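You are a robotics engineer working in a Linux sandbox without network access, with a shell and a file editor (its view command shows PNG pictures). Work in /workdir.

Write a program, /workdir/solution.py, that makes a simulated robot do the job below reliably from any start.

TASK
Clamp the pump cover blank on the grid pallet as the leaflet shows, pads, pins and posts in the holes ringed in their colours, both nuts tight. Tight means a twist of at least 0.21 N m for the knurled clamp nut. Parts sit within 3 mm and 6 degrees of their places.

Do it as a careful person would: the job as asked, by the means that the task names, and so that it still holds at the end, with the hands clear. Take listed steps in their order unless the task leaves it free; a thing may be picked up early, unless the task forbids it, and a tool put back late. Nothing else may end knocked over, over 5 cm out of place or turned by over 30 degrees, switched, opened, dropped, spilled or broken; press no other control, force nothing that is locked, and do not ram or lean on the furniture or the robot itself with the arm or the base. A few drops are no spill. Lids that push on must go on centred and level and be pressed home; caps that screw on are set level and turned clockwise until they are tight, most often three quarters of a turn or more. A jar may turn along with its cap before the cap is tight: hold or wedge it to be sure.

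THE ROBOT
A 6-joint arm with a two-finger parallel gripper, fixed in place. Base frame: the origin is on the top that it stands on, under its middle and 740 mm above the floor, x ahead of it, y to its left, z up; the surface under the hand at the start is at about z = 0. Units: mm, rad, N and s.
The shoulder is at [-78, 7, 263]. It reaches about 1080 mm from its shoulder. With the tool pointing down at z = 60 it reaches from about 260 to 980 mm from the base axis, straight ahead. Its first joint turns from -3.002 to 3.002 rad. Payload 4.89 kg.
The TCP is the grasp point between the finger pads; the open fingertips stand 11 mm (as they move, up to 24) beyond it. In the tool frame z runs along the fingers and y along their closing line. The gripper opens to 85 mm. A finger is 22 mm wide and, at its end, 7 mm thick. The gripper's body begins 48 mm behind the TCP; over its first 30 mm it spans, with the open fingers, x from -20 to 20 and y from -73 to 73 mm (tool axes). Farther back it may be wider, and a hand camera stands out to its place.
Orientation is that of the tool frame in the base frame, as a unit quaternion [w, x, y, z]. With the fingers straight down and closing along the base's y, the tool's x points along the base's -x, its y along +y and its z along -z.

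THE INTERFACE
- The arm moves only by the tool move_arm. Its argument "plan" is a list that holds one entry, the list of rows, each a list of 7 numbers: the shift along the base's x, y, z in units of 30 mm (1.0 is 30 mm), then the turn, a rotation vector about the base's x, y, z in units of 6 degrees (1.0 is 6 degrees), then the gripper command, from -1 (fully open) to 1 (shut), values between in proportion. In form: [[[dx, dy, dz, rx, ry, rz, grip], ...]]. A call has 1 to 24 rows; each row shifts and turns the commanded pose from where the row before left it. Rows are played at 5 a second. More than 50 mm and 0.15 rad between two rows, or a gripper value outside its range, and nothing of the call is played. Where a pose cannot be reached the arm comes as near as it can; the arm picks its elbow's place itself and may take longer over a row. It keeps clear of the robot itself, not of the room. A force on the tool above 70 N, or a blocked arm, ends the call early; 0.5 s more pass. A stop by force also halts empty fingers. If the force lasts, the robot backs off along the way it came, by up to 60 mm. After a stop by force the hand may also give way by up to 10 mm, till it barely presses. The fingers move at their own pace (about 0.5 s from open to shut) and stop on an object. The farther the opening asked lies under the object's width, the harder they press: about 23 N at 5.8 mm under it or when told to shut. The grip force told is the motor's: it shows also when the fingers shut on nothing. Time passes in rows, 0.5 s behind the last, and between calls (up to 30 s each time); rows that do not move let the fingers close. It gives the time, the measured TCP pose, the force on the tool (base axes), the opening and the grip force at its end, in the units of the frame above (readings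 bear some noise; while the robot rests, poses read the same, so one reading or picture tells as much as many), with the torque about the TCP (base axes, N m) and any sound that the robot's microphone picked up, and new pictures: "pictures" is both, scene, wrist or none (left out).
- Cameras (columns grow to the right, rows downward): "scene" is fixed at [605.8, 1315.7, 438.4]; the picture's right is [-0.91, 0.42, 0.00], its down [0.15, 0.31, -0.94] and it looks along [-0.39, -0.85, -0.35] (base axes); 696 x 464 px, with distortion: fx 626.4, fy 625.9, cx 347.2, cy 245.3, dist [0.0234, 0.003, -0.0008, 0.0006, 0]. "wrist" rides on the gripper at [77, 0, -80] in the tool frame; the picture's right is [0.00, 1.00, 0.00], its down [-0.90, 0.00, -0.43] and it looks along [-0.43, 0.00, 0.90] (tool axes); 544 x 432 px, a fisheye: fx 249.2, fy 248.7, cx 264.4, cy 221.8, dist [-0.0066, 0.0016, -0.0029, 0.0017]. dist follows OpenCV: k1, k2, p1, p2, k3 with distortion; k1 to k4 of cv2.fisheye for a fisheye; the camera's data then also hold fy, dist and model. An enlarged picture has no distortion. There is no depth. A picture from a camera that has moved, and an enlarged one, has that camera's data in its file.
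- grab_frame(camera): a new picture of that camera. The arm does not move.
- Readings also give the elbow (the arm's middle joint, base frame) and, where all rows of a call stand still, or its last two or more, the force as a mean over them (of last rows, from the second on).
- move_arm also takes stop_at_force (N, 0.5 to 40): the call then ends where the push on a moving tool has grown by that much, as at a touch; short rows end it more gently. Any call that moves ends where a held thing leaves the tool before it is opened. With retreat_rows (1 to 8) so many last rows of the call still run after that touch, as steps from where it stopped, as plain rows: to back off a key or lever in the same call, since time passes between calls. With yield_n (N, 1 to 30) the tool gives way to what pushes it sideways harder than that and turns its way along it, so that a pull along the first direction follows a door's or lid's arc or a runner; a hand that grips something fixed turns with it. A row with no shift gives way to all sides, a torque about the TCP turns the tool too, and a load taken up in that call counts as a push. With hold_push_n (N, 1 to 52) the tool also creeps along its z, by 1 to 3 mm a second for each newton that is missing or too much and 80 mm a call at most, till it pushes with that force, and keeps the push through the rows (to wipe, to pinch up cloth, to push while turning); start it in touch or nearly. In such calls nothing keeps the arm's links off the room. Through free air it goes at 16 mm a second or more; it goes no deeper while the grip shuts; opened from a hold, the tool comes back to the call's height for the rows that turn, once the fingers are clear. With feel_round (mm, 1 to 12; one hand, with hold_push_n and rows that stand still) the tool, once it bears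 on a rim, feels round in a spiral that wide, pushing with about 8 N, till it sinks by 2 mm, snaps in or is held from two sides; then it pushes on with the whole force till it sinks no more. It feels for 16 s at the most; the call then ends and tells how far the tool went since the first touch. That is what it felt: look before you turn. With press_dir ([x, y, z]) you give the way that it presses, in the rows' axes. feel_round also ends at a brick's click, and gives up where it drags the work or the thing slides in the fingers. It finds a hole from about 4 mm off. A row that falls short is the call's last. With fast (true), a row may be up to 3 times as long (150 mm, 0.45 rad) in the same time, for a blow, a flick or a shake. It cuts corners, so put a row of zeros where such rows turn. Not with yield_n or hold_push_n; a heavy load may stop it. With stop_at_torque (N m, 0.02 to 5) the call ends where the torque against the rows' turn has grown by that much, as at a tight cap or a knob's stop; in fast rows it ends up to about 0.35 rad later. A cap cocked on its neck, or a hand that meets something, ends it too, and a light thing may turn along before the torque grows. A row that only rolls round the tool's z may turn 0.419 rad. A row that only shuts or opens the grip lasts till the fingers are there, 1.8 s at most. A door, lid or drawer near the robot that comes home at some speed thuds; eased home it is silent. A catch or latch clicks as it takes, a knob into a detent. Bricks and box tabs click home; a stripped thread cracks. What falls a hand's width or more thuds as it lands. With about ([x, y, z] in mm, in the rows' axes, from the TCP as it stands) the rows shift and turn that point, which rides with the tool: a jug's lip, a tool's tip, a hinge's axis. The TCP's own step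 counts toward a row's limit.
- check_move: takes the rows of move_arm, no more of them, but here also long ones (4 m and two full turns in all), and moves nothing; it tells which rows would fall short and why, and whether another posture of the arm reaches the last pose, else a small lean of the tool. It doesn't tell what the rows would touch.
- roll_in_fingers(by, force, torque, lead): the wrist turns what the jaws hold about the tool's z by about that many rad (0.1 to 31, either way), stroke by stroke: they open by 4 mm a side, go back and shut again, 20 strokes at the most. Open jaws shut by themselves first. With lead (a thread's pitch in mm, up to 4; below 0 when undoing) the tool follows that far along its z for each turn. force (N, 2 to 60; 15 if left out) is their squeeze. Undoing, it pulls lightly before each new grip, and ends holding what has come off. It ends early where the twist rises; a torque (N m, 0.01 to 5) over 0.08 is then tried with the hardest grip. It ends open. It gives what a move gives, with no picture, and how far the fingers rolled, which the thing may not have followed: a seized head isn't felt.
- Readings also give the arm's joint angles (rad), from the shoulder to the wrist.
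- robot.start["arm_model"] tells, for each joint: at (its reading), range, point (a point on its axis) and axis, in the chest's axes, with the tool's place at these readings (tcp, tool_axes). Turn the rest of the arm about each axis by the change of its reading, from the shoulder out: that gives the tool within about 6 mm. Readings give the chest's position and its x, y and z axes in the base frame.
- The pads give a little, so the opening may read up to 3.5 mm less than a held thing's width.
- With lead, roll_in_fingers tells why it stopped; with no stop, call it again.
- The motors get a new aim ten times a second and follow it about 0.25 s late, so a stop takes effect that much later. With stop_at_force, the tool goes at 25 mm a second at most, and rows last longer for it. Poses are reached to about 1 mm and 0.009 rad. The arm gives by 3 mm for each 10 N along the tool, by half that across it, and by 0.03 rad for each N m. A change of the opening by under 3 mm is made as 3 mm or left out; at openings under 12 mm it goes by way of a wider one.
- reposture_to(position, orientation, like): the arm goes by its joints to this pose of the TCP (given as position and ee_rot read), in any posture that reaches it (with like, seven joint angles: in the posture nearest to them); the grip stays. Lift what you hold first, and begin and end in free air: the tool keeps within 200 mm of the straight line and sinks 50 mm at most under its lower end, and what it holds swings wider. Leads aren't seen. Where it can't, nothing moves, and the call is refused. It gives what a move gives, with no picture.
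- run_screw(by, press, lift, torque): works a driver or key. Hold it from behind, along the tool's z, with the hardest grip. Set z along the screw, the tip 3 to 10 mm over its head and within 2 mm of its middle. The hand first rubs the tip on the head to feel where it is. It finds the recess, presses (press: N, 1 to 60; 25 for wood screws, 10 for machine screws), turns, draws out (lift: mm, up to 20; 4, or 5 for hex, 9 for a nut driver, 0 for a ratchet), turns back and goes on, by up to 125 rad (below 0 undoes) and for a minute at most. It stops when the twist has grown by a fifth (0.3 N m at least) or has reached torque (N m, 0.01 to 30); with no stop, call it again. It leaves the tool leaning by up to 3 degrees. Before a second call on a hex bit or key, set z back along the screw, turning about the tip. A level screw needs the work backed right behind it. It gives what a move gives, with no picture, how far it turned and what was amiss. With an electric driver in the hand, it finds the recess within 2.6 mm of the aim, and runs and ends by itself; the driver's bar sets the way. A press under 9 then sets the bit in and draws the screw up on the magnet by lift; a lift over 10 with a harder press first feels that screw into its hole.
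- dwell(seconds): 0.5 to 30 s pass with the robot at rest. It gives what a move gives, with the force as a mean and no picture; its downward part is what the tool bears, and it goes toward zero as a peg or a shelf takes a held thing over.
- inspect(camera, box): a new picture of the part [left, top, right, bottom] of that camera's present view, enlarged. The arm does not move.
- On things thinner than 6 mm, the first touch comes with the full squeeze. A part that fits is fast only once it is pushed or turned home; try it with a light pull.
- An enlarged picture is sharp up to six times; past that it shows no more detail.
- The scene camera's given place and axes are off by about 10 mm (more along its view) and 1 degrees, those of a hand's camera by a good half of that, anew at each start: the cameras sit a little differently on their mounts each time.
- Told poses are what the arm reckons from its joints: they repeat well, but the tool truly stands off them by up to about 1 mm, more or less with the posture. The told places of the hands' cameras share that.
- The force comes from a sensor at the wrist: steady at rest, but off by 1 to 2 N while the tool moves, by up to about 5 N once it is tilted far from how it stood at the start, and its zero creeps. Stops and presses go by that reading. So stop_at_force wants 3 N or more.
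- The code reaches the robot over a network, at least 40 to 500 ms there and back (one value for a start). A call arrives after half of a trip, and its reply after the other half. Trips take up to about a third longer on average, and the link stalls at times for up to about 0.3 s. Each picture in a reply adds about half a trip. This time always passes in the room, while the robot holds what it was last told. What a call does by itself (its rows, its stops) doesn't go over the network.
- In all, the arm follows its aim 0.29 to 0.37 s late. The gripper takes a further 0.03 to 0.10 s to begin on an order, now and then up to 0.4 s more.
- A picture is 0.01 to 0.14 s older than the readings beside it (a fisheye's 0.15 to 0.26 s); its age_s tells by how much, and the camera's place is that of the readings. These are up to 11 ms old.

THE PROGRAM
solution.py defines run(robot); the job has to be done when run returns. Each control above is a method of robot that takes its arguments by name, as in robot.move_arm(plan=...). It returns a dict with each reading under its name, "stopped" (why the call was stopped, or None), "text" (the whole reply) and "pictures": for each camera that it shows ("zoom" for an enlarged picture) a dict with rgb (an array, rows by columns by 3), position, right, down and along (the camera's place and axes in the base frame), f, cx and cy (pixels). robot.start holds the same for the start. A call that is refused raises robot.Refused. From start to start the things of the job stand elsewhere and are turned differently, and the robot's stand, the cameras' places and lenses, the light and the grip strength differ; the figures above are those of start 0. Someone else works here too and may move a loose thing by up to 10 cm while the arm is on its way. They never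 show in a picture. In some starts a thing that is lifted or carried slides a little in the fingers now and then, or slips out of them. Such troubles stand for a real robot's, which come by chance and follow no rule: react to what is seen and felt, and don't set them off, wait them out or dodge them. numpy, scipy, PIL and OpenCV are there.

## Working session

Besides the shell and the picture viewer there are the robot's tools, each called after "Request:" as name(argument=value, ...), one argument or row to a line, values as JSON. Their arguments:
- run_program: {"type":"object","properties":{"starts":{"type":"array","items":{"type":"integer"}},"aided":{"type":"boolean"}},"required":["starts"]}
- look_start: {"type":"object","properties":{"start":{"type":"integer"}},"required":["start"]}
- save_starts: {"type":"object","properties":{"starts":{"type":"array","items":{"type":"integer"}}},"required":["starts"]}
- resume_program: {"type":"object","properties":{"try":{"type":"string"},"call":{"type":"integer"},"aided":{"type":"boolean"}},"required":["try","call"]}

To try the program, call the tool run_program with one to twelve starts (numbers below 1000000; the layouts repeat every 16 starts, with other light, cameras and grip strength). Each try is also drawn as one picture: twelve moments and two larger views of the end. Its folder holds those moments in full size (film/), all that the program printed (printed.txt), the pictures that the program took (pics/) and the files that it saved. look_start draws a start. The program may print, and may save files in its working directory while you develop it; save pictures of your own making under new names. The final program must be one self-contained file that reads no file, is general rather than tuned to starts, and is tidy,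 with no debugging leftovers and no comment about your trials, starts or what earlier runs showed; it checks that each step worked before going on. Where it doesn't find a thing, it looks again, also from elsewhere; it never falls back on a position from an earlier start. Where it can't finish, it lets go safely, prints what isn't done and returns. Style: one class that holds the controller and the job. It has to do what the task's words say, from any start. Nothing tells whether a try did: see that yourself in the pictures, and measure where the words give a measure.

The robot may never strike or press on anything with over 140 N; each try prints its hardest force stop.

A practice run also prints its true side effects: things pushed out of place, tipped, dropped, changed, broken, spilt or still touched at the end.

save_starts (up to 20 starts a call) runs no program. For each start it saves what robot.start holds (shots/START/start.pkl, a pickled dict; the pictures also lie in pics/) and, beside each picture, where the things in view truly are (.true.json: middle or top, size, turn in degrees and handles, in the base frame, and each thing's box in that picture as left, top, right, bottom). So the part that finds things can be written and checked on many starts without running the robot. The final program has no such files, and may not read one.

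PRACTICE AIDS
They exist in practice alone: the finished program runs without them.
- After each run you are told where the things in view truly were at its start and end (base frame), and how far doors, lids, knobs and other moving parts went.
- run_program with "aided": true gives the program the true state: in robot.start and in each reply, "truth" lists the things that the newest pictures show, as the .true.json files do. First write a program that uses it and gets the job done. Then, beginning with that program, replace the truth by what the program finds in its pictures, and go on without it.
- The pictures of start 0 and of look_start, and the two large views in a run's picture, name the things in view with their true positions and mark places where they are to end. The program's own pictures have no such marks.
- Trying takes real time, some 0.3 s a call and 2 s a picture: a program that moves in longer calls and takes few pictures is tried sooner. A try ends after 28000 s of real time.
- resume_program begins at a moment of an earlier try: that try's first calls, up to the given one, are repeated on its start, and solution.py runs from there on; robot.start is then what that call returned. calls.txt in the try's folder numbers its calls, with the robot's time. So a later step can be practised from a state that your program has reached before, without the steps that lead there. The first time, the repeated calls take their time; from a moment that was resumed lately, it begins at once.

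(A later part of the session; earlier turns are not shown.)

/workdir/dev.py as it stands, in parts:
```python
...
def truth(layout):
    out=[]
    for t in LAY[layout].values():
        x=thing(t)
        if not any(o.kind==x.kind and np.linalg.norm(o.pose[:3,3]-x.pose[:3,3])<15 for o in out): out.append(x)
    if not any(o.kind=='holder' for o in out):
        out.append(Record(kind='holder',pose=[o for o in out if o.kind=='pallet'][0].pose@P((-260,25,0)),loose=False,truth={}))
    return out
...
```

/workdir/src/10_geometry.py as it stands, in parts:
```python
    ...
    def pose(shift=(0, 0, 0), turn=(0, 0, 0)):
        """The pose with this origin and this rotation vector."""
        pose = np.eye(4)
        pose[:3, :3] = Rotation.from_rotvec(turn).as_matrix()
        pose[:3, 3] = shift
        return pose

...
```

```bash
cd /workdir && cat src/40_fit.py src/50_detect.py
```

```text
    # ------------------------------------------------------------------ fitting shapes to pictures

    def edges(self, view, thing, reach):
        """Finds the picture's edges within reach (mm) of a thing's visible contour.

        For each point of the contour it gives how far aside the edge lies (mm), how clear it is
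        (0 to 1), and the direction in which the point would have to move to get there.
        """
        eye = view.camera[:3, 3]
        points, tangents, marks = self.contour(thing.kind, thing.pose, eye)
        total = len(points)
        shown = self.visible(view, points, [thing])
        points, tangents = points[shown], tangents[shown]
        if len(points) < 8:
            return None
        across = np.cross(points - eye, tangents)
        across /= np.linalg.norm(across, axis=1, keepdims=True).clip(1e-6)
        pixels = self.project(view, points)
        along = self.project(view, points + 0.1 * tangents) - pixels
        along /= np.linalg.norm(along, axis=1, keepdims=True).clip(1e-9)
        normals = along[:, ::-1] * [1, -1]
        scale = 10 * ((self.project(view, points + 0.1 * across) - pixels) * normals).sum(1)
        span = max(1.5, reach * np.median(abs(scale)))
        steps = np.arange(-np.ceil(span) - 2, np.ceil(span) + 2.1, 0.5)
        profiles = 0
        for slide in -1.5, 0, 1.5:
            spots = ((pixels + slide * along)[:, None] + normals[:, None] * steps[:, None]).astype(np.float32)
            profiles += cv2.remap(view.image, spots, None, cv2.INTER_LINEAR, borderMode=cv2.BORDER_REPLICATE)
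        slopes = np.linalg.norm(gaussian_filter1d(profiles, 1.5, axis=1, order=1, mode="nearest"), axis=2) / 1.5
        before, slope, after = slopes[:, :-2], slopes[:, 1:-1], slopes[:, 2:]
        clear = np.where((slope > before) & (slope >= after), slope ** 2 / (slope ** 2 + 0.03 ** 2), 0)
        best = np.arange(len(points)), (clear * slope ** 0.3 * np.exp(-(steps[1:-1] / span) ** 2)).argmax(1)
        bend = (before[best] - 2 * slope[best] + after[best]).clip(max=-1e-9)
        aside = steps[1:-1][best[1]] + 0.25 * ((before[best] - after[best]) / bend).clip(-1, 1)
        grain = 1 / abs(scale).clip(0.05)
        return Record(points=points, across=across, aside=aside * grain * np.sign(scale), clear=clear[best],
                      grain=grain, marks=marks[shown], share=len(points) / total)

    @staticmethod
    def weights(edges, reach):
        """Weights that make a whole contour count about as much as a dozen good measurements."""
        noise = 0.1 + 0.3 * edges.grain
        agree = 1 / (1 + (edges.aside / np.maximum(1.5 * noise, reach / 3)) ** 2)
        return 12 * edges.clear * agree ** 2 / noise ** 2 / max(len(noise), 60)

    def fit(self, thing, views, spread, axes=np.eye(3), reaches=(3, 2, 1.5, 1, 0.7)):
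        """Moves a thing to where the views show it, and gives how well it matches them (0 to 1).

        spread tells how far it may be off: mm along the axes, then rad about them.
        """
        stiffness, moved = np.diag(1 / np.square(spread)), np.zeros(6)
        for reach in reaches:
            centre = self.carry(thing.pose, self.shapes[thing.kind].middle)
            matrix, pull = stiffness.copy(), -stiffness @ moved
            for edges in filter(None, (self.edges(view, thing, reach) for view in views)):
                effect = np.c_[edges.across @ axes, np.cross(edges.points - centre, edges.across) @ axes]
                weighted = effect.T * self.weights(edges, reach)
                matrix += weighted @ effect
                pull += weighted @ edges.aside
            step = np.linalg.solve(matrix, pull)
            moved += step
            thing.pose = self.pose(centre + axes @ step[:3], axes @ step[3:]) @ self.shifted(thing.pose, -centre)
        return self.match(thing, views)

    def match(self, thing, views):
        """The share of a thing's contour that lies on edges in the views; nil if it is mostly hidden."""
        scores = []
        for edges in (self.edges(view, thing, 1.0) for view in views):
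            if edges and edges.share > 0.3:
                hits = edges.clear * np.exp(-0.5 * (edges.aside / (0.25 + 0.7 * edges.grain)) ** 2)
                scores.append(np.mean([hits[part].mean() for part in (edges.marks, ~edges.marks) if part.sum() > 3]))
        return float(np.mean(scores)) if scores else 0.0

    def calibrate(self, views, lifts=(0,)):
        """Finds how the camera truly sits on the hand, from views of the pallet from several sides."""
        holes = np.array([(i * PITCH, j * PITCH, DECK) for i in (-3, -1, 1, 3) for j in (-1, 1)])
        rough, fix, sightings = self.pallet.pose, self.camera_fix, []
        for view in views:
            if self.refind_pallet(view, 25, lifts, (10, 10, 10, 0.03, 0.03, 0.2)):
                sightings.append((view, self.project(view, self.carry(self.pallet.pose, holes))))
            self.pallet.pose = rough
        if len(sightings) < 4:
            raise RuntimeError("the pallet shows in too few pictures")

        def misfit(guess):
            self.pallet.pose = rough @ self.pose(guess[:3], guess[3] * UP)
            self.camera_fix = fix @ self.pose(guess[4:7], guess[7:])
            for view in views:
                view.camera = view.told @ self.camera_fix
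            errors = [self.project(view, self.carry(self.pallet.pose, holes)) - pixels for view, pixels in sightings]
            return np.r_[np.ravel(errors), 2 * self.pallet.pose[2, 3]]

        best = least_squares(misfit, np.zeros(10), loss="soft_l1", x_scale="jac").x
        if np.median(abs(misfit(best))) > 1.5:
            raise RuntimeError("the pictures of the pallet do not agree")

    # ------------------------------------------------------------------ finding things

    def from_above(self, view, centre, count, cell, height):
        """A view redrawn on a level grid at that height, count by count cells round centre."""
        xs, ys = (middle + (np.arange(count) - (count - 1) / 2) * cell for middle in centre[:2])
        points = np.dstack([*np.meshgrid(xs, ys), np.full((count, count), height)])
        pixels = self.project(view, points).astype(np.float32)
        return cv2.remap(view.image, pixels, None, cv2.INTER_LINEAR, borderValue=(np.nan,) * 3)

    def edge_map(self, view, centre, count, cell, height):
        """How clearly edges run which way (as doubled angles), on such a grid."""
        fine = 2 if cell * view.lens["f"] > 1.5 * view.camera[2, 3] else 1
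        level = self.from_above(view, centre, count * fine, cell / fine, height)
        dy, dx = np.nan_to_num(np.gradient(level, cell / fine, axis=(0, 1)))
        tensor = np.dstack([(dx * dx - dy * dy).sum(2), (2 * dx * dy).sum(2), (dx * dx + dy * dy).sum(2)])
        tensor = cv2.GaussianBlur(cv2.resize(tensor, (count, count), interpolation=cv2.INTER_AREA), (0, 0), 0.5)
        return (tensor[..., :2] / (tensor[..., 2:] + 0.035 ** 2)).astype(np.float32)

    def propose(self, view, kind, centre, radius, lift=0.0, turns=None):
        """The likeliest poses of an upright thing within radius of centre, with their scores, best first."""
        shape = self.shapes[kind]
        cell = 1.0 if shape.size < 30 else 2.0 if shape.size < 100 else 3.0
        if turns is None:
            turns = [0] if kind in ROUND else np.linspace(0, 2 * np.pi, int(1.4 * shape.size), endpoint=False)
        points, tangents, _ = self.contour(kind, np.eye(4), 1e4 * UP + 1)
        level = abs(points[:, 2] - shape.face) < 0.5
        places, ways = points[level, :2] @ [1, 1j] / cell, np.angle(tangents[level, :2] @ [1, 1j])
        half, count = int(abs(places).max()) + 2, int(radius / cell)
        field = self.edge_map(view, centre, 2 * (count + half) + 1, cell, lift + shape.face)
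        best, best_turn = np.zeros((2, 2 * count + 1, 2 * count + 1), np.float32)
        for turn in turns:
            spots, normals = places * np.exp(1j * turn) + half * (1 + 1j), -np.exp(2j * (ways + turn))
            pattern = np.zeros((2 * half + 1, 2 * half + 1, 2), np.float32)
            cells = spots.imag.round().astype(int), spots.real.round().astype(int)
            np.add.at(pattern, cells, np.c_[normals.real, normals.imag] / len(spots))
            score = cv2.matchTemplate(field, pattern, cv2.TM_CCORR)
            best_turn[score > best] = turn
            best = np.maximum(best, score)
        peaks = np.argwhere((best > 0.3) & (best == cv2.dilate(best, np.ones((11, 11), np.uint8))))
        return [(best[y, x], self.pose((*centre[:2] + cell * (np.array([x, y]) - count), lift), best_turn[y, x] * UP))
                for y, x in sorted(peaks, key=lambda peak: -best[tuple(peak)])]

    def refind_pallet(self, view, radius, lifts=(0,), spread=RESTING):
        """Moves the pallet to the place within radius where the view shows it; False if there is none."""
        pallet, known = self.pallet, self.pallet.pose
        turns = np.arctan2(known[1, 0], known[0, 0]) + np.arange(-4, 5) / 70
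        guesses = [guess for lift in lifts for guess in self.propose(view, "pallet", known[:3, 3], radius, lift, turns)]
        for _, guess in sorted(guesses, key=lambda guess: -guess[0])[:3]:
            pallet.pose = guess
            if self.fit(pallet, [view], spread, reaches=(3, 3, 2, 2, 1.5, 1, 0.7)) > 0.65:
                return True
        pallet.pose = known
        return False

    @staticmethod
    def coloured(kind, tints):
        """Which tints (taken against the table's) have the hue of this kind of part."""
        colour = (tints[..., 1] + 1j * tints[..., 2] + TABLE_COLOUR) * np.exp(-1j * HUES[kind])
        return (abs(colour) > 0.3) & (abs(np.angle(colour)) < 0.6)

    def has_its_colour(self, view, thing):
        """Whether a part has the colour of its kind; what glare has bleached counts for nothing."""
        if thing.kind not in HUES:
            return True
        inside = np.zeros(view.image.shape[:2], np.uint8)
        for solid in self.shapes[thing.kind].solids:
            pixels = self.project(view, self.carry(thing.pose, solid.corners))
            cv2.fillConvexPoly(inside, cv2.convexHull(pixels.clip(-999, 1999).round().astype(np.int32)), 1)
        around = cv2.dilate(inside, np.ones((61, 61), np.uint8)) > inside
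        if not around.any():
            return False
        tints = view.image[cv2.erode(inside, None) > 0] - np.median(view.image[around], axis=0)
        own = self.coloured(thing.kind, tints)
        return own.sum() + 0.03 * len(own) >= 0.25 * (own | (tints[:, 0] < 0.5)).sum()

    def middle(self, thing):
        return self.carry(thing.pose, self.shapes[thing.kind].middle)

    def add(self, thing):
        """Takes a thing into the list unless it would be inside a known one."""
        core = self.carry(thing.pose, self.shapes[thing.kind].middle * [[1, 1, 0.4], [1, 1, 1], [1, 1, 1.6]])
        if not any(min(self.distance(other, core).min(), self.distance(thing, self.middle(other)[None])[0]) < 2
                   for other in self.things):
            self.things.append(thing)

    def scan(self, view, kinds, centre, radius, lift=0.0):
        """Adds the things of these kinds that a view shows within radius of centre, resting at that height."""
        found = []
        for kind in kinds:
            guesses = [(score, Record(kind=kind, pose=pose, placed=False))
                       for score, pose in self.propose(view, kind, centre, radius, lift) if score > 0.5]
            middles = np.reshape([self.middle(thing) for _, thing in guesses], (-1, 3))
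            for (score, thing), shown in zip(guesses, self.visible(view, middles)):
                if shown and self.has_its_colour(view, thing):
                    match = self.fit(thing, [view], RESTING, reaches=(2.5, 2, 1.2, 0.8))
                    if match > 0.55 and score + match > 1.25:
                        found.append((match + score / 2 + (self.shapes[kind].size > 30), thing))
        for _, thing in sorted(found, key=lambda entry: -entry[0]):
            self.add(thing)

    def patches(self, view, kind, centre, radius, height):
        """The middles of patches in a peg's colour and size that no known thing accounts for."""
        level = self.from_above(view, centre, 2 * radius + 1, 1.0, height)
        mask = self.coloured(kind, level - np.median(view.image[::8, ::8], axis=(0, 1))).astype(np.uint8)
        for operation, size in (cv2.MORPH_CLOSE, 7), (cv2.MORPH_OPEN, 9):
            mask = cv2.morphologyEx(mask, operation, cv2.getStructuringElement(cv2.MORPH_ELLIPSE, (size, size)))
        _, _, sizes, middles = cv2.connectedComponentsWithStats(mask)
        middles = middles[(sizes[:, cv2.CC_STAT_AREA] > 120) & (sizes[:, cv2.CC_STAT_AREA] < 1500)]
        middles = np.c_[middles - radius + centre[:2], np.full(len(middles), height)]
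        return middles[self.visible(view, middles)]

    def examine(self, kind, point):
        """Looks closely, from three sides, for a peg that stands, lies or leans near a point, and adds it."""
        views = [self.look_at(point, 220, 50)]
        for bearing in self.bearing(point) + np.array([2.2, -2.2]):
            views.append(self.look_at(point, 220, 50, slant=0.4, bearing=bearing))
        peg, found = Record(kind=kind, placed=False, views=views), []
        ways = [(np.pi / 2, turn) for turn in np.arange(12) * np.pi / 6] + [(0, 0), (np.pi, 0)]
        for (tilt, turn), middle in product(ways, self.patches(views[0], kind, point, 45, point[2])):
            peg.pose = self.pose(middle, turn * UP) @ self.pose(turn=(0, tilt, 0))
            peg.pose = peg.pose @ self.pose(-1.1 * self.shapes[kind].middle)
            match = self.fit(peg, views, FREE, reaches=(7, 5, 4, 3, 2, 1))
            found.append((match, peg.pose))
        for _, peg.pose in sorted(found, key=lambda entry: -entry[0])[:1]:
            if self.fit(peg, views, FREE) > 0.5:
                self.add(peg)

    def spot_pallet(self, view):
        """Looks for the pallet in a wide view, either way round."""
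        centre = view.tool[:3, 3]
        found = []
        for _, guess in self.propose(view, "pallet", centre, 450)[:3]:
            for turn in 0, np.pi:
                pallet = Record(kind="pallet", pose=guess @ self.pose(turn=turn * UP), placed=True)
                match = self.fit(pallet, [view], (10, 10, 8, 1e-4, 1e-4, 0.2), reaches=(6, 4, 4, 3, 2, 2))
                found.append((match, pallet))
        match, pallet = max(found, key=lambda entry: entry[0], default=(0, None))
        return pallet if match > 0.5 else None

    def spot_leaflet(self, view):
        """The best match in a wide view for the leaflet's board, which stands behind the pallet."""
        corners = np.array([(-210, -96.5, 0), (210, -96.5, 0), (210, 38.5, 265), (-210, 38.5, 265)])
        sides = np.roll(corners, -1, axis=0) - corners
        points = (corners + sides * np.linspace(0.03, 0.97, 12)[:, None, None]).reshape(-1, 3)
        inward = np.tile(np.roll(sides, -1, axis=0) / np.linalg.norm(np.roll(sides, -1, axis=0), axis=1)[:, None], (12, 1))
        flat = self.shifted(self.pallet.pose, -self.pallet.pose[2, 3] * UP)
        best = np.array([0.0, 330.0, 0.0])
        for spans, counts, depth in ((220, 130, 0.35), (37, 33, 21), 8), ((14, 10, 0.04), (9, 11, 9), 3):
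            places = best + np.array(list(product(*(np.linspace(-a, a, n) for a, n in zip(spans, counts)))))
            poses = np.tile(np.eye(4), (len(places), 1, 1))
            poses[:, :3, :3] = Rotation.from_rotvec(places[:, 2:] * UP).as_matrix()
            poses[:, :2, 3] = places[:, :2]
            pixels = (self.project(view, self.carry(flat @ poses, points + side * depth * inward)) for side in (1, -1))
            inner, outer = (cv2.remap(view.image, side.astype(np.float32), None, cv2.INTER_LINEAR) for side in pixels)
            scores = np.tanh(3 * (inner - outer)[..., 0]).mean(1)
            best = places[scores.argmax()]
        pose = flat @ poses[scores.argmax()] @ self.pose(turn=np.pi / 2 * UP) @ self.pose(turn=(np.pi / 2, 0, 0))
        return scores.max(), Record(kind="leaflet", pose=pose, placed=True)

    @staticmethod
    def bearing(point):
        """The direction in which a point lies from the shoulder."""
        return np.arctan2(point[1] - SHOULDER[1], point[0] - SHOULDER[0])

    def find_pallet(self):
        """Looks over the table from high up, further and further round, till the pallet shows."""
        self.move(self.shifted(self.tool, max(0.0, 340 - self.tool[2, 3]) * UP))
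        ahead = self.bearing(self.tool[:3, 3])
        for swing in 0, 0.5, -0.5, 1, -1, 1.6, -1.6, 2.2, -2.2:
            bearing = np.clip(ahead + swing, -1.4, 1.8)
            self.travel([self.hand_down(SHOULDER + (450 * np.cos(bearing), 450 * np.sin(bearing), 120), bearing)])
            self.pallet = self.spot_pallet(self.wide_view())
            if self.pallet:
                self.things.append(self.pallet)
                return
        raise RuntimeError("the pallet is not to be seen")

    def find_leaflet(self):
        """Finds the leaflet, so that the arm can keep off it."""
        sightings = []
        for along, turn in (0, 0), (60, 0.4), (-60, -0.4):
            above = [self.pallet.pose @ self.hand_down((along, back, 470), turn + spin - np.pi / 2)
                     for back in (150, 100) for spin in (0, 0.3, -0.3)]
            self.travel(above)
            sightings.append(self.spot_leaflet(self.wide_view()))
            if sightings[-1][0] > 0.55:
                break
        score, leaflet = max(sightings, key=lambda entry: entry[0])
        if score > 0.3:
            self.things.append(leaflet)

    def measure_pallet(self):
        """Views the pallet from all round, which fixes both its place and the camera's."""
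        deck = self.carry(self.pallet.pose, DECK * UP)
        bearing = self.bearing(deck)
        views = [self.look_at(deck, distance, 135, slant, bearing + aside, bearing + turn)
                 for distance, slant, aside, turn in ((330, 0, 0, -2.4), (210, 0, 0, -0.8), (250, 0.4, 1.2, 0),
                                                      (330, 0, 0, 0.8), (210, 0, 0, 2.4), (250, 0.4, -1.2, 2))]
        self.calibrate(views, lifts=range(-20, 21, 4))
        self.calibrate(views)

    def table_spots(self):
        """Spots round the pallet at which a part can lie."""
        grid = np.array(list(product(range(-520, 561, 40), range(-280, 361, 40), [8.0])))
        spots = self.carry(self.pallet.pose, grid)
        reach = np.linalg.norm((spots - SHOULDER)[:, :2], axis=1)
        usable = (reach > 120) & (reach < 930)
        for thing in self.things:
            if thing.kind in ("stand", "leaflet"):
                usable &= (self.distance(thing, spots) > 10) & (self.distance(thing, spots + (0, 0, 70)) > -30)
        return spots[usable]

    def missing(self, wanted):
        """The kinds of which fewer things are known than there must be."""
        return [kind for kind in wanted if sum(thing.kind == kind for thing in self.things) < THINGS[kind]]

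    def search(self, wanted, centre):
        """Searches the table, outward from centre, till all things of the wanted kinds are known.

        A first round looks straight down, a second one at a slant.
        """
        spots = self.table_spots()
        for slant in 0, 0.4:
            unseen, suspects = spots, []
            while self.missing(wanted) and len(unseen) > 3:
                urgency = np.exp(-np.linalg.norm(unseen - centre, axis=1) / 250)
                target = spots[((np.linalg.norm(spots[:, None] - unseen, axis=2) < 150) @ urgency).argmax()]
                seen = np.linalg.norm(unseen - target, axis=1) < 150
                try:
                    view = self.look_at(target, 400, 200, slant)
                except RuntimeError as trouble:
                    print(f"Cannot look at {target[:2].round()}: {trouble}.")
                else:
                    seen |= np.all([self.visible(view, unseen + way) for way in 35 * np.r_[np.eye(3), -np.eye(3)][[0, 1, 3, 4]]], axis=0)
                    self.scan(view, self.missing(wanted), target, 240)
                    suspects.append((view, target))
                unseen = unseen[~seen]
            for (view, target), kind in product(suspects, PEGS):
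                for point in self.patches(view, kind, target, 240, 10.0):
                    if kind in self.missing(wanted) and self.visible(view, point[None])[0]:
                        self.examine(kind, point)
```

```bash
cd /workdir && cat src/60_handle.py src/70_job.py src/99_tail.py dev.py showlog.py t_plan.py
```

```text
    # ------------------------------------------------------------------ choosing grips

    def grips(self, kind):
        """The ways to take a part: tool poses in its frame, by turn about its axis and by style."""
        part = PARTS[kind]
        styles = [(0.0, part.width, 0.0, 0.0)]
        if kind == "arm":
            styles = [(0.0, 22, -11, 0), (0.0, 22, -26, 0.3), (0.0, 22, 12, 0.3), (np.pi / 2, 80, 0, 3)]
        turns = np.arange(2) * np.pi if kind == "arm" else np.arange(24) * np.pi / 12
        leans = [0.0] + [side * lean for lean in (0.1, 0.2, 0.35, 0.5, 0.65, 0.8, 0.95) for side in (1, -1)]
        grips = []
        for (across, width, along, cost), lean in product(styles, leans):
            overhang = np.clip((2.5 if part.tips < 10 else 6) / (np.tan(abs(lean)) + 1e-6), 4, 11)
            for corner in [overhang] + [8.0, 11.0] * (kind in PEGS and abs(lean) > 0.6):
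                fingers = self.pose((11 if lean > 0 else -11, 0, -self.fingertip(width)))
                tool = self.hand_down((corner if lean > 0 else -corner, 0, part.tips), 0, lean) @ fingers
                tools = np.array([self.pose((along, 0, 0), (turn + across) * UP) @ tool for turn in turns])
                grips.append(Record(tools=tools, width=width, opening=min(width + 12, FULL_OPENING),
                                    cost=cost + 0.6 * (lean < 0) + 0.1 * (corner - overhang)))
        return grips

    def rate(self, tools, opening, ways, ignore=(), load=None):
        """What it costs to work at each tool pose and leave it by the given shifts; infinite if it cannot be."""
        free = self.room(tools, opening, ignore) > 0
        for shifts in ways:
            if free.any():
                free[free] = self.room_along(tools[free], np.broadcast_to(shifts, (len(tools), 3))[free, :], opening, ignore) > 0
        costs = np.full(len(tools), np.inf)
        if free.any():
            tools = tools[free]
            tilt = np.arccos((-tools[:, 2, 2]).clip(-1, 1))
            cramp = 10 - self.room(self.shifted(tools, 10 * UP), opening, ignore).clip(max=10)
            costs[free] = 3 * tilt + 3 * tilt ** 2 + 0.02 * cramp ** 2 + 0.05 * self.effort(tools)
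        return costs

    def plan_picks(self, part, seat):
        """Ways to pick a part up, best first; those that cannot go on to its seat come last."""
        plans = []
        for grip in self.grips(part.kind):
            tools = part.pose @ grip.tools
            picking = self.rate(tools, grip.opening, [20 * UP, -BACK_OFF * tools[:, :3, 2]], [part])
            if np.isinf(picking).all():
                continue
            rise = (PARTS[part.kind].entry + 20) * UP
            placing = self.rate(seat @ grip.tools, grip.opening - 4, [rise], [part])
            if part.kind in ROUND:
                placing[:] = placing.min()
            if part.kind == "nut" and grip.tools[0, 2, 2] > -0.999:
                placing[:] = np.inf
            detour = DETOUR + 3 * np.arccos(-grip.tools[0, 2, 2])
            plans += [Record(part=part, tool=grip.tools[i], width=grip.width, opening=grip.opening,
                             direct=placing[i] < detour, cost=grip.cost + picking[i] + min(placing[i], detour))
                      for i in np.argsort(picking + np.minimum(placing, detour))[:3] if picking[i] < np.inf]
        return sorted(plans, key=lambda plan: plan.cost)

    # ------------------------------------------------------------------ the job

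    @staticmethod
    def seats():
        """The leaflet's steps: each part with its pose in the pallet's frame."""
        steps = []
        for kind, part in PARTS.items():
            places = {"blank": [(0, 0, 0)], "arm": [(STUDS[0] - 6, 0, 0), (STUDS[1] + 6, 0, np.pi)]}.get(kind)
            if kind in PEGS:
                places = [(i * PITCH, j * PITCH, 0) for i, j in RINGS[kind]]
            for x, y, turn in places or [(x, 0, 0) for x in STUDS]:
                steps.append((kind, PalletJob.pose((x, y, part.seat), turn * UP)))
        return steps


def run(robot):
    PalletJob(robot).run()
"""dev helpers: offline robot stub, truth, recording"""
import pickle,numpy as np,cv2,json,os,time
from types import SimpleNamespace as Record
import job
from job import UP
NAMES={'rest pad':'pad','locating pin':'pin','heel post':'post','pump cover blank':'blank','clamp arm':'arm','thick washer':'washer','knurled clamp nut':'nut','grid pallet':'pallet','pallet leaflet':'leaflet'}
LAY=pickle.load(open('/workdir/layouts.pkl','rb'))
P=job.PalletJob.pose
def thing(t):
    k=NAMES.get(t['name'],'holder'); a=np.radians(t['yaw']); c=np.array(t['centre'],float)
    if k=='leaflet': T=P([c[0],c[1],0],a*UP)@P(turn=np.pi/2*UP)@P(turn=(np.pi/2,0,0))
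    elif k=='pallet': T=P([c[0],c[1],0],a*UP)@P((0,3,0))
    elif k=='arm': T=P([c[0],c[1],0],(a+np.pi)*UP)
    else: T=P([c[0],c[1],0],a*UP)
    return Record(kind=k,pose=T,loose=k not in('leaflet','pallet','holder'),truth=t)
def truth(layout):
    out=[]
    for t in LAY[layout].values():
        x=thing(t)
        if not any(o.kind==x.kind and np.linalg.norm(o.pose[:3,3]-x.pose[:3,3])<15 for o in out): out.append(x)
    if not any(o.kind=='holder' for o in out):
        out.append(Record(kind='holder',pose=[o for o in out if o.kind=='pallet'][0].pose@P((-260,25,0)),loose=False,truth={}))
    return out
class Stub:
    def __init__(s,n=0): s.start=pickle.load(open(f'/workdir/shots/{n}/start.pkl','rb'))
    def check_move(s,plan): return {'text':'every row is in reach'}
def startno():
    return int(os.path.basename(os.getcwd()).split('start')[1].split('_')[0])
class Spy:
    """wraps the robot and records pictures with truth"""
    def __init__(s,robot):
        s.r=robot; s.start=robot.start; s.Refused=robot.Refused; s.truth=robot.start.get('truth'); s.calls=0
    def __getattr__(s,name):
        f=getattr(s.r,name)
        def call(**k):
            out=f(**k); s.calls+=1
            if out.get('truth') is not None: s.truth=out['truth']
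            return out
        return call
import sys; from dev import *
def load(run):
    n=int(run.split('start')[1].split('_')[0].strip('/')); log=pickle.load(open(f'/workdir/runs/{run}/log.pkl','rb'))
    j=job.PalletJob(Stub(0)); V=[]
    for e in log:
        j.tool=e['tool']; j.reading=dict(width=e['opening']); v=j.make_view(e['pic']); v.tag=e['tag']; v.truth=e.get('truth'); v.entry=e; V.append(v)
    return j,V,n
def draw(j,v,things,col=(0,255,0),im=None):
    im=v.lens['rgb'][...,::-1].copy() if im is None else im
    for t in things:
        p=j.contour(t.kind,t.pose,v.camera[:3,3])[0]
        for q in j.project(v,p):
            if abs(q).max()<2000: cv2.circle(im,(int(q[0]*16),int(q[1]*16)),12,col,-1,cv2.LINE_AA,4)
    return im
def sheet(ims,cols=4,size=400,name='/workdir/t.png'):
    ims=[cv2.resize(np.pad(i,((0,max(i.shape[:2])-i.shape[0]),(0,max(i.shape[:2])-i.shape[1]),(0,0))),(size,size),interpolation=cv2.INTER_AREA) for i in ims]
    ims+=[ims[0]*0]*(-len(ims)%cols); cv2.imwrite(name,np.vstack([np.hstack(ims[i:i+cols]) for i in range(0,len(ims),cols)]))
if __name__=='__main__':
    j,V,n=load(sys.argv[1]); idx=eval(sys.argv[2]) if len(sys.argv)>2 else range(len(V))
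    sheet([draw(j,V[i],[t for t in j.things+truth(n%16) if t.kind in('stand','leaflet')]) for i in idx])
import os; os.environ['OMP_NUM_THREADS']=os.environ['OPENBLAS_NUM_THREADS']='1'
from dev import *
import sys, multiprocessing as mp
def world(n):
    j=job.PalletJob(Stub(n)); T=truth(n); j.things+=T; j.pallet=[t for t in T if t.kind=='pallet'][0]
    for t in T:
        t.placed=not t.loose
        if t.truth.get('tilt',0)>10:
            a={2:np.radians(-13+90+20),8:np.radians(135),12:np.pi}[n]; 
            t.pose=P(t.truth['centre'],a*UP)@P(turn=(0,np.radians(t.truth['tilt']),0))@P(-j.shapes[t.kind].middle)
    return j
def one(n):
    j=world(n); o=f'{n}: '; t0=time.time()
    for kind,seat in j.seats():
        seat=j.pallet.pose@seat
        plans=sorted(sum((j.plan_picks(t,seat) for t in j.things if t.kind==kind and not t.placed),[]),key=lambda p:p.cost)
        if not plans:
            t=[t for t in j.things if t.kind==kind and not t.placed][0]; o+=f'NONE {kind} {t.pose[:2,3]} '
        else:
            p=plans[0]; t=p.part; lean=np.degrees(np.arccos(-p.tool[2,2]))
            if lean>1 or not p.direct: o+=f"{kind}{t.pose[:2,3].round()} {lean:.0f}{'' if p.direct else ' aside'}{' end' if p.width>60 else ''} c{p.cost:.1f} n{len(plans)}; "
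        t.pose=seat; t.placed=True
    return o+f't{time.time()-t0:.0f}'
if __name__=='__main__':
    with mp.Pool(2) as p: print('\n'.join(p.map(one,[int(x) for x in sys.argv[1:]] or range(16))))
```

View /workdir/start0/pics/000_scene.png

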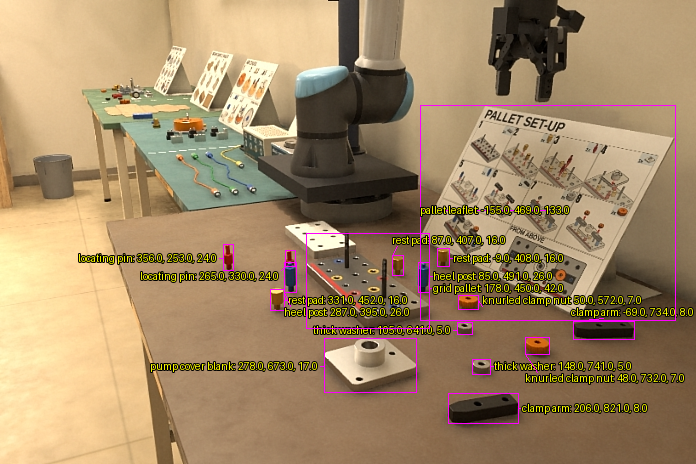

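```bash
cd /workdir && ls . runs shots shots/4 shots/4/pics && python3 -c "
from dev import *
for n in (4,12,13,10,2,1,11):
    print(n,[(t.kind,t.pose[:2,3].round().astype(int).tolist(),round(np.degrees(np.arctan2(t.pose[1,0],t.pose[0,0])))) for t in truth(n) if np.hypot(t.pose[0,3]-60,t.pose[1,3])<400 or t.kind=='pallet'])
"
```

```text
.:
__pycache__
bound.pkl
build.sh
cal.pkl
cal1.py
dev.py
devlib.py
feat.pkl
job.py
kin.py
lay.png
layouts.pkl
m_scene0.png
m_scene1.png
m_wrist0.png
m_wrist1.png
meas.py
pics
prepall.py
probe_an.py
runs
shots
showlog.py
solution.py
src
start0
t.png
t2.png
t3.py
t4.py
t_cal.py
t_cal2.py
t_dim.py
t_feat.py
t_feat2.py
t_feat3.py
t_plan.py
t_scan.py
vis0.py

runs:
002_start0
003_start12
005_start0
006_start3
007_start0
008_start0
009_start0
010_start0
011_start10
012_start10
012_start13
013_start100
013_start101
013_start102
013_start103
013_start104
013_start105
013_start107
013_start108
013_start96
013_start97
013_start98
013_start99

shots:
0
1
10
11
12
13
14
15
16
17
18
19
2
20
21
22
23
24
25
26
27
28
29
3
34
4
40
44
5
50
56
6
60
7
8
9

shots/4:
pics
start.pkl

shots/4/pics:
000_scene.json
000_scene.png
000_scene.true.json
000_wrist.json
000_wrist.png
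000_wrist.true.json
4 [('blank', [197, 128], -115), ('arm', [326, -23], -103), ('arm', [174, -140], 53), ('nut', [289, -169], -89), ('nut', [396, -74], 148), ('pallet', [442, 194], -135)]
12 [('blank', [195, -220], -169), ('arm', [75, -239], -13), ('pallet', [400, -225], 180)]
13 [('blank', [196, -178], -147), ('arm', [83, -263], 56), ('arm', [-52, -277], 3), ('nut', [203, -293], -21), ('pallet', [400, -225], 180)]
10 [('blank', [279, -96], 167), ('arm', [168, -70], 82), ('nut', [265, -232], 171), ('pallet', [500, -175], 180)]
2 [('blank', [270, -90], -145), ('arm', [304, -316], 21), ('arm', [166, -122], 95), ('washer', [294, -231], -166), ('nut', [195, -271], 156), ('pallet', [500, -175], 180)]
1 [('blank', [197, -204], -177), ('washer', [252, -338], -65), ('arm', [74, -269], -178), ('washer', [274, -280], -162), ('nut', [347, -25], 178), ('pallet', [450, -175], 180)]
11 [('post', [286, -226], 175), ('blank', [232, -124], -139), ('arm', [212, -280], -92), ('arm', [81, -263], 93), ('nut', [133, -269], -79), ('pallet', [500, -175], 180)]
```

```bash
cd /workdir && python3 -c "
import cv2,numpy as np
a=[cv2.imread(f'shots/{n}/pics/000_scene.png') for n in (4,12,10,13)]
cv2.imwrite('t.png',np.vstack([np.hstack(a[:2]),np.hstack(a[2:])]))
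"
```

```text
(no output)
```

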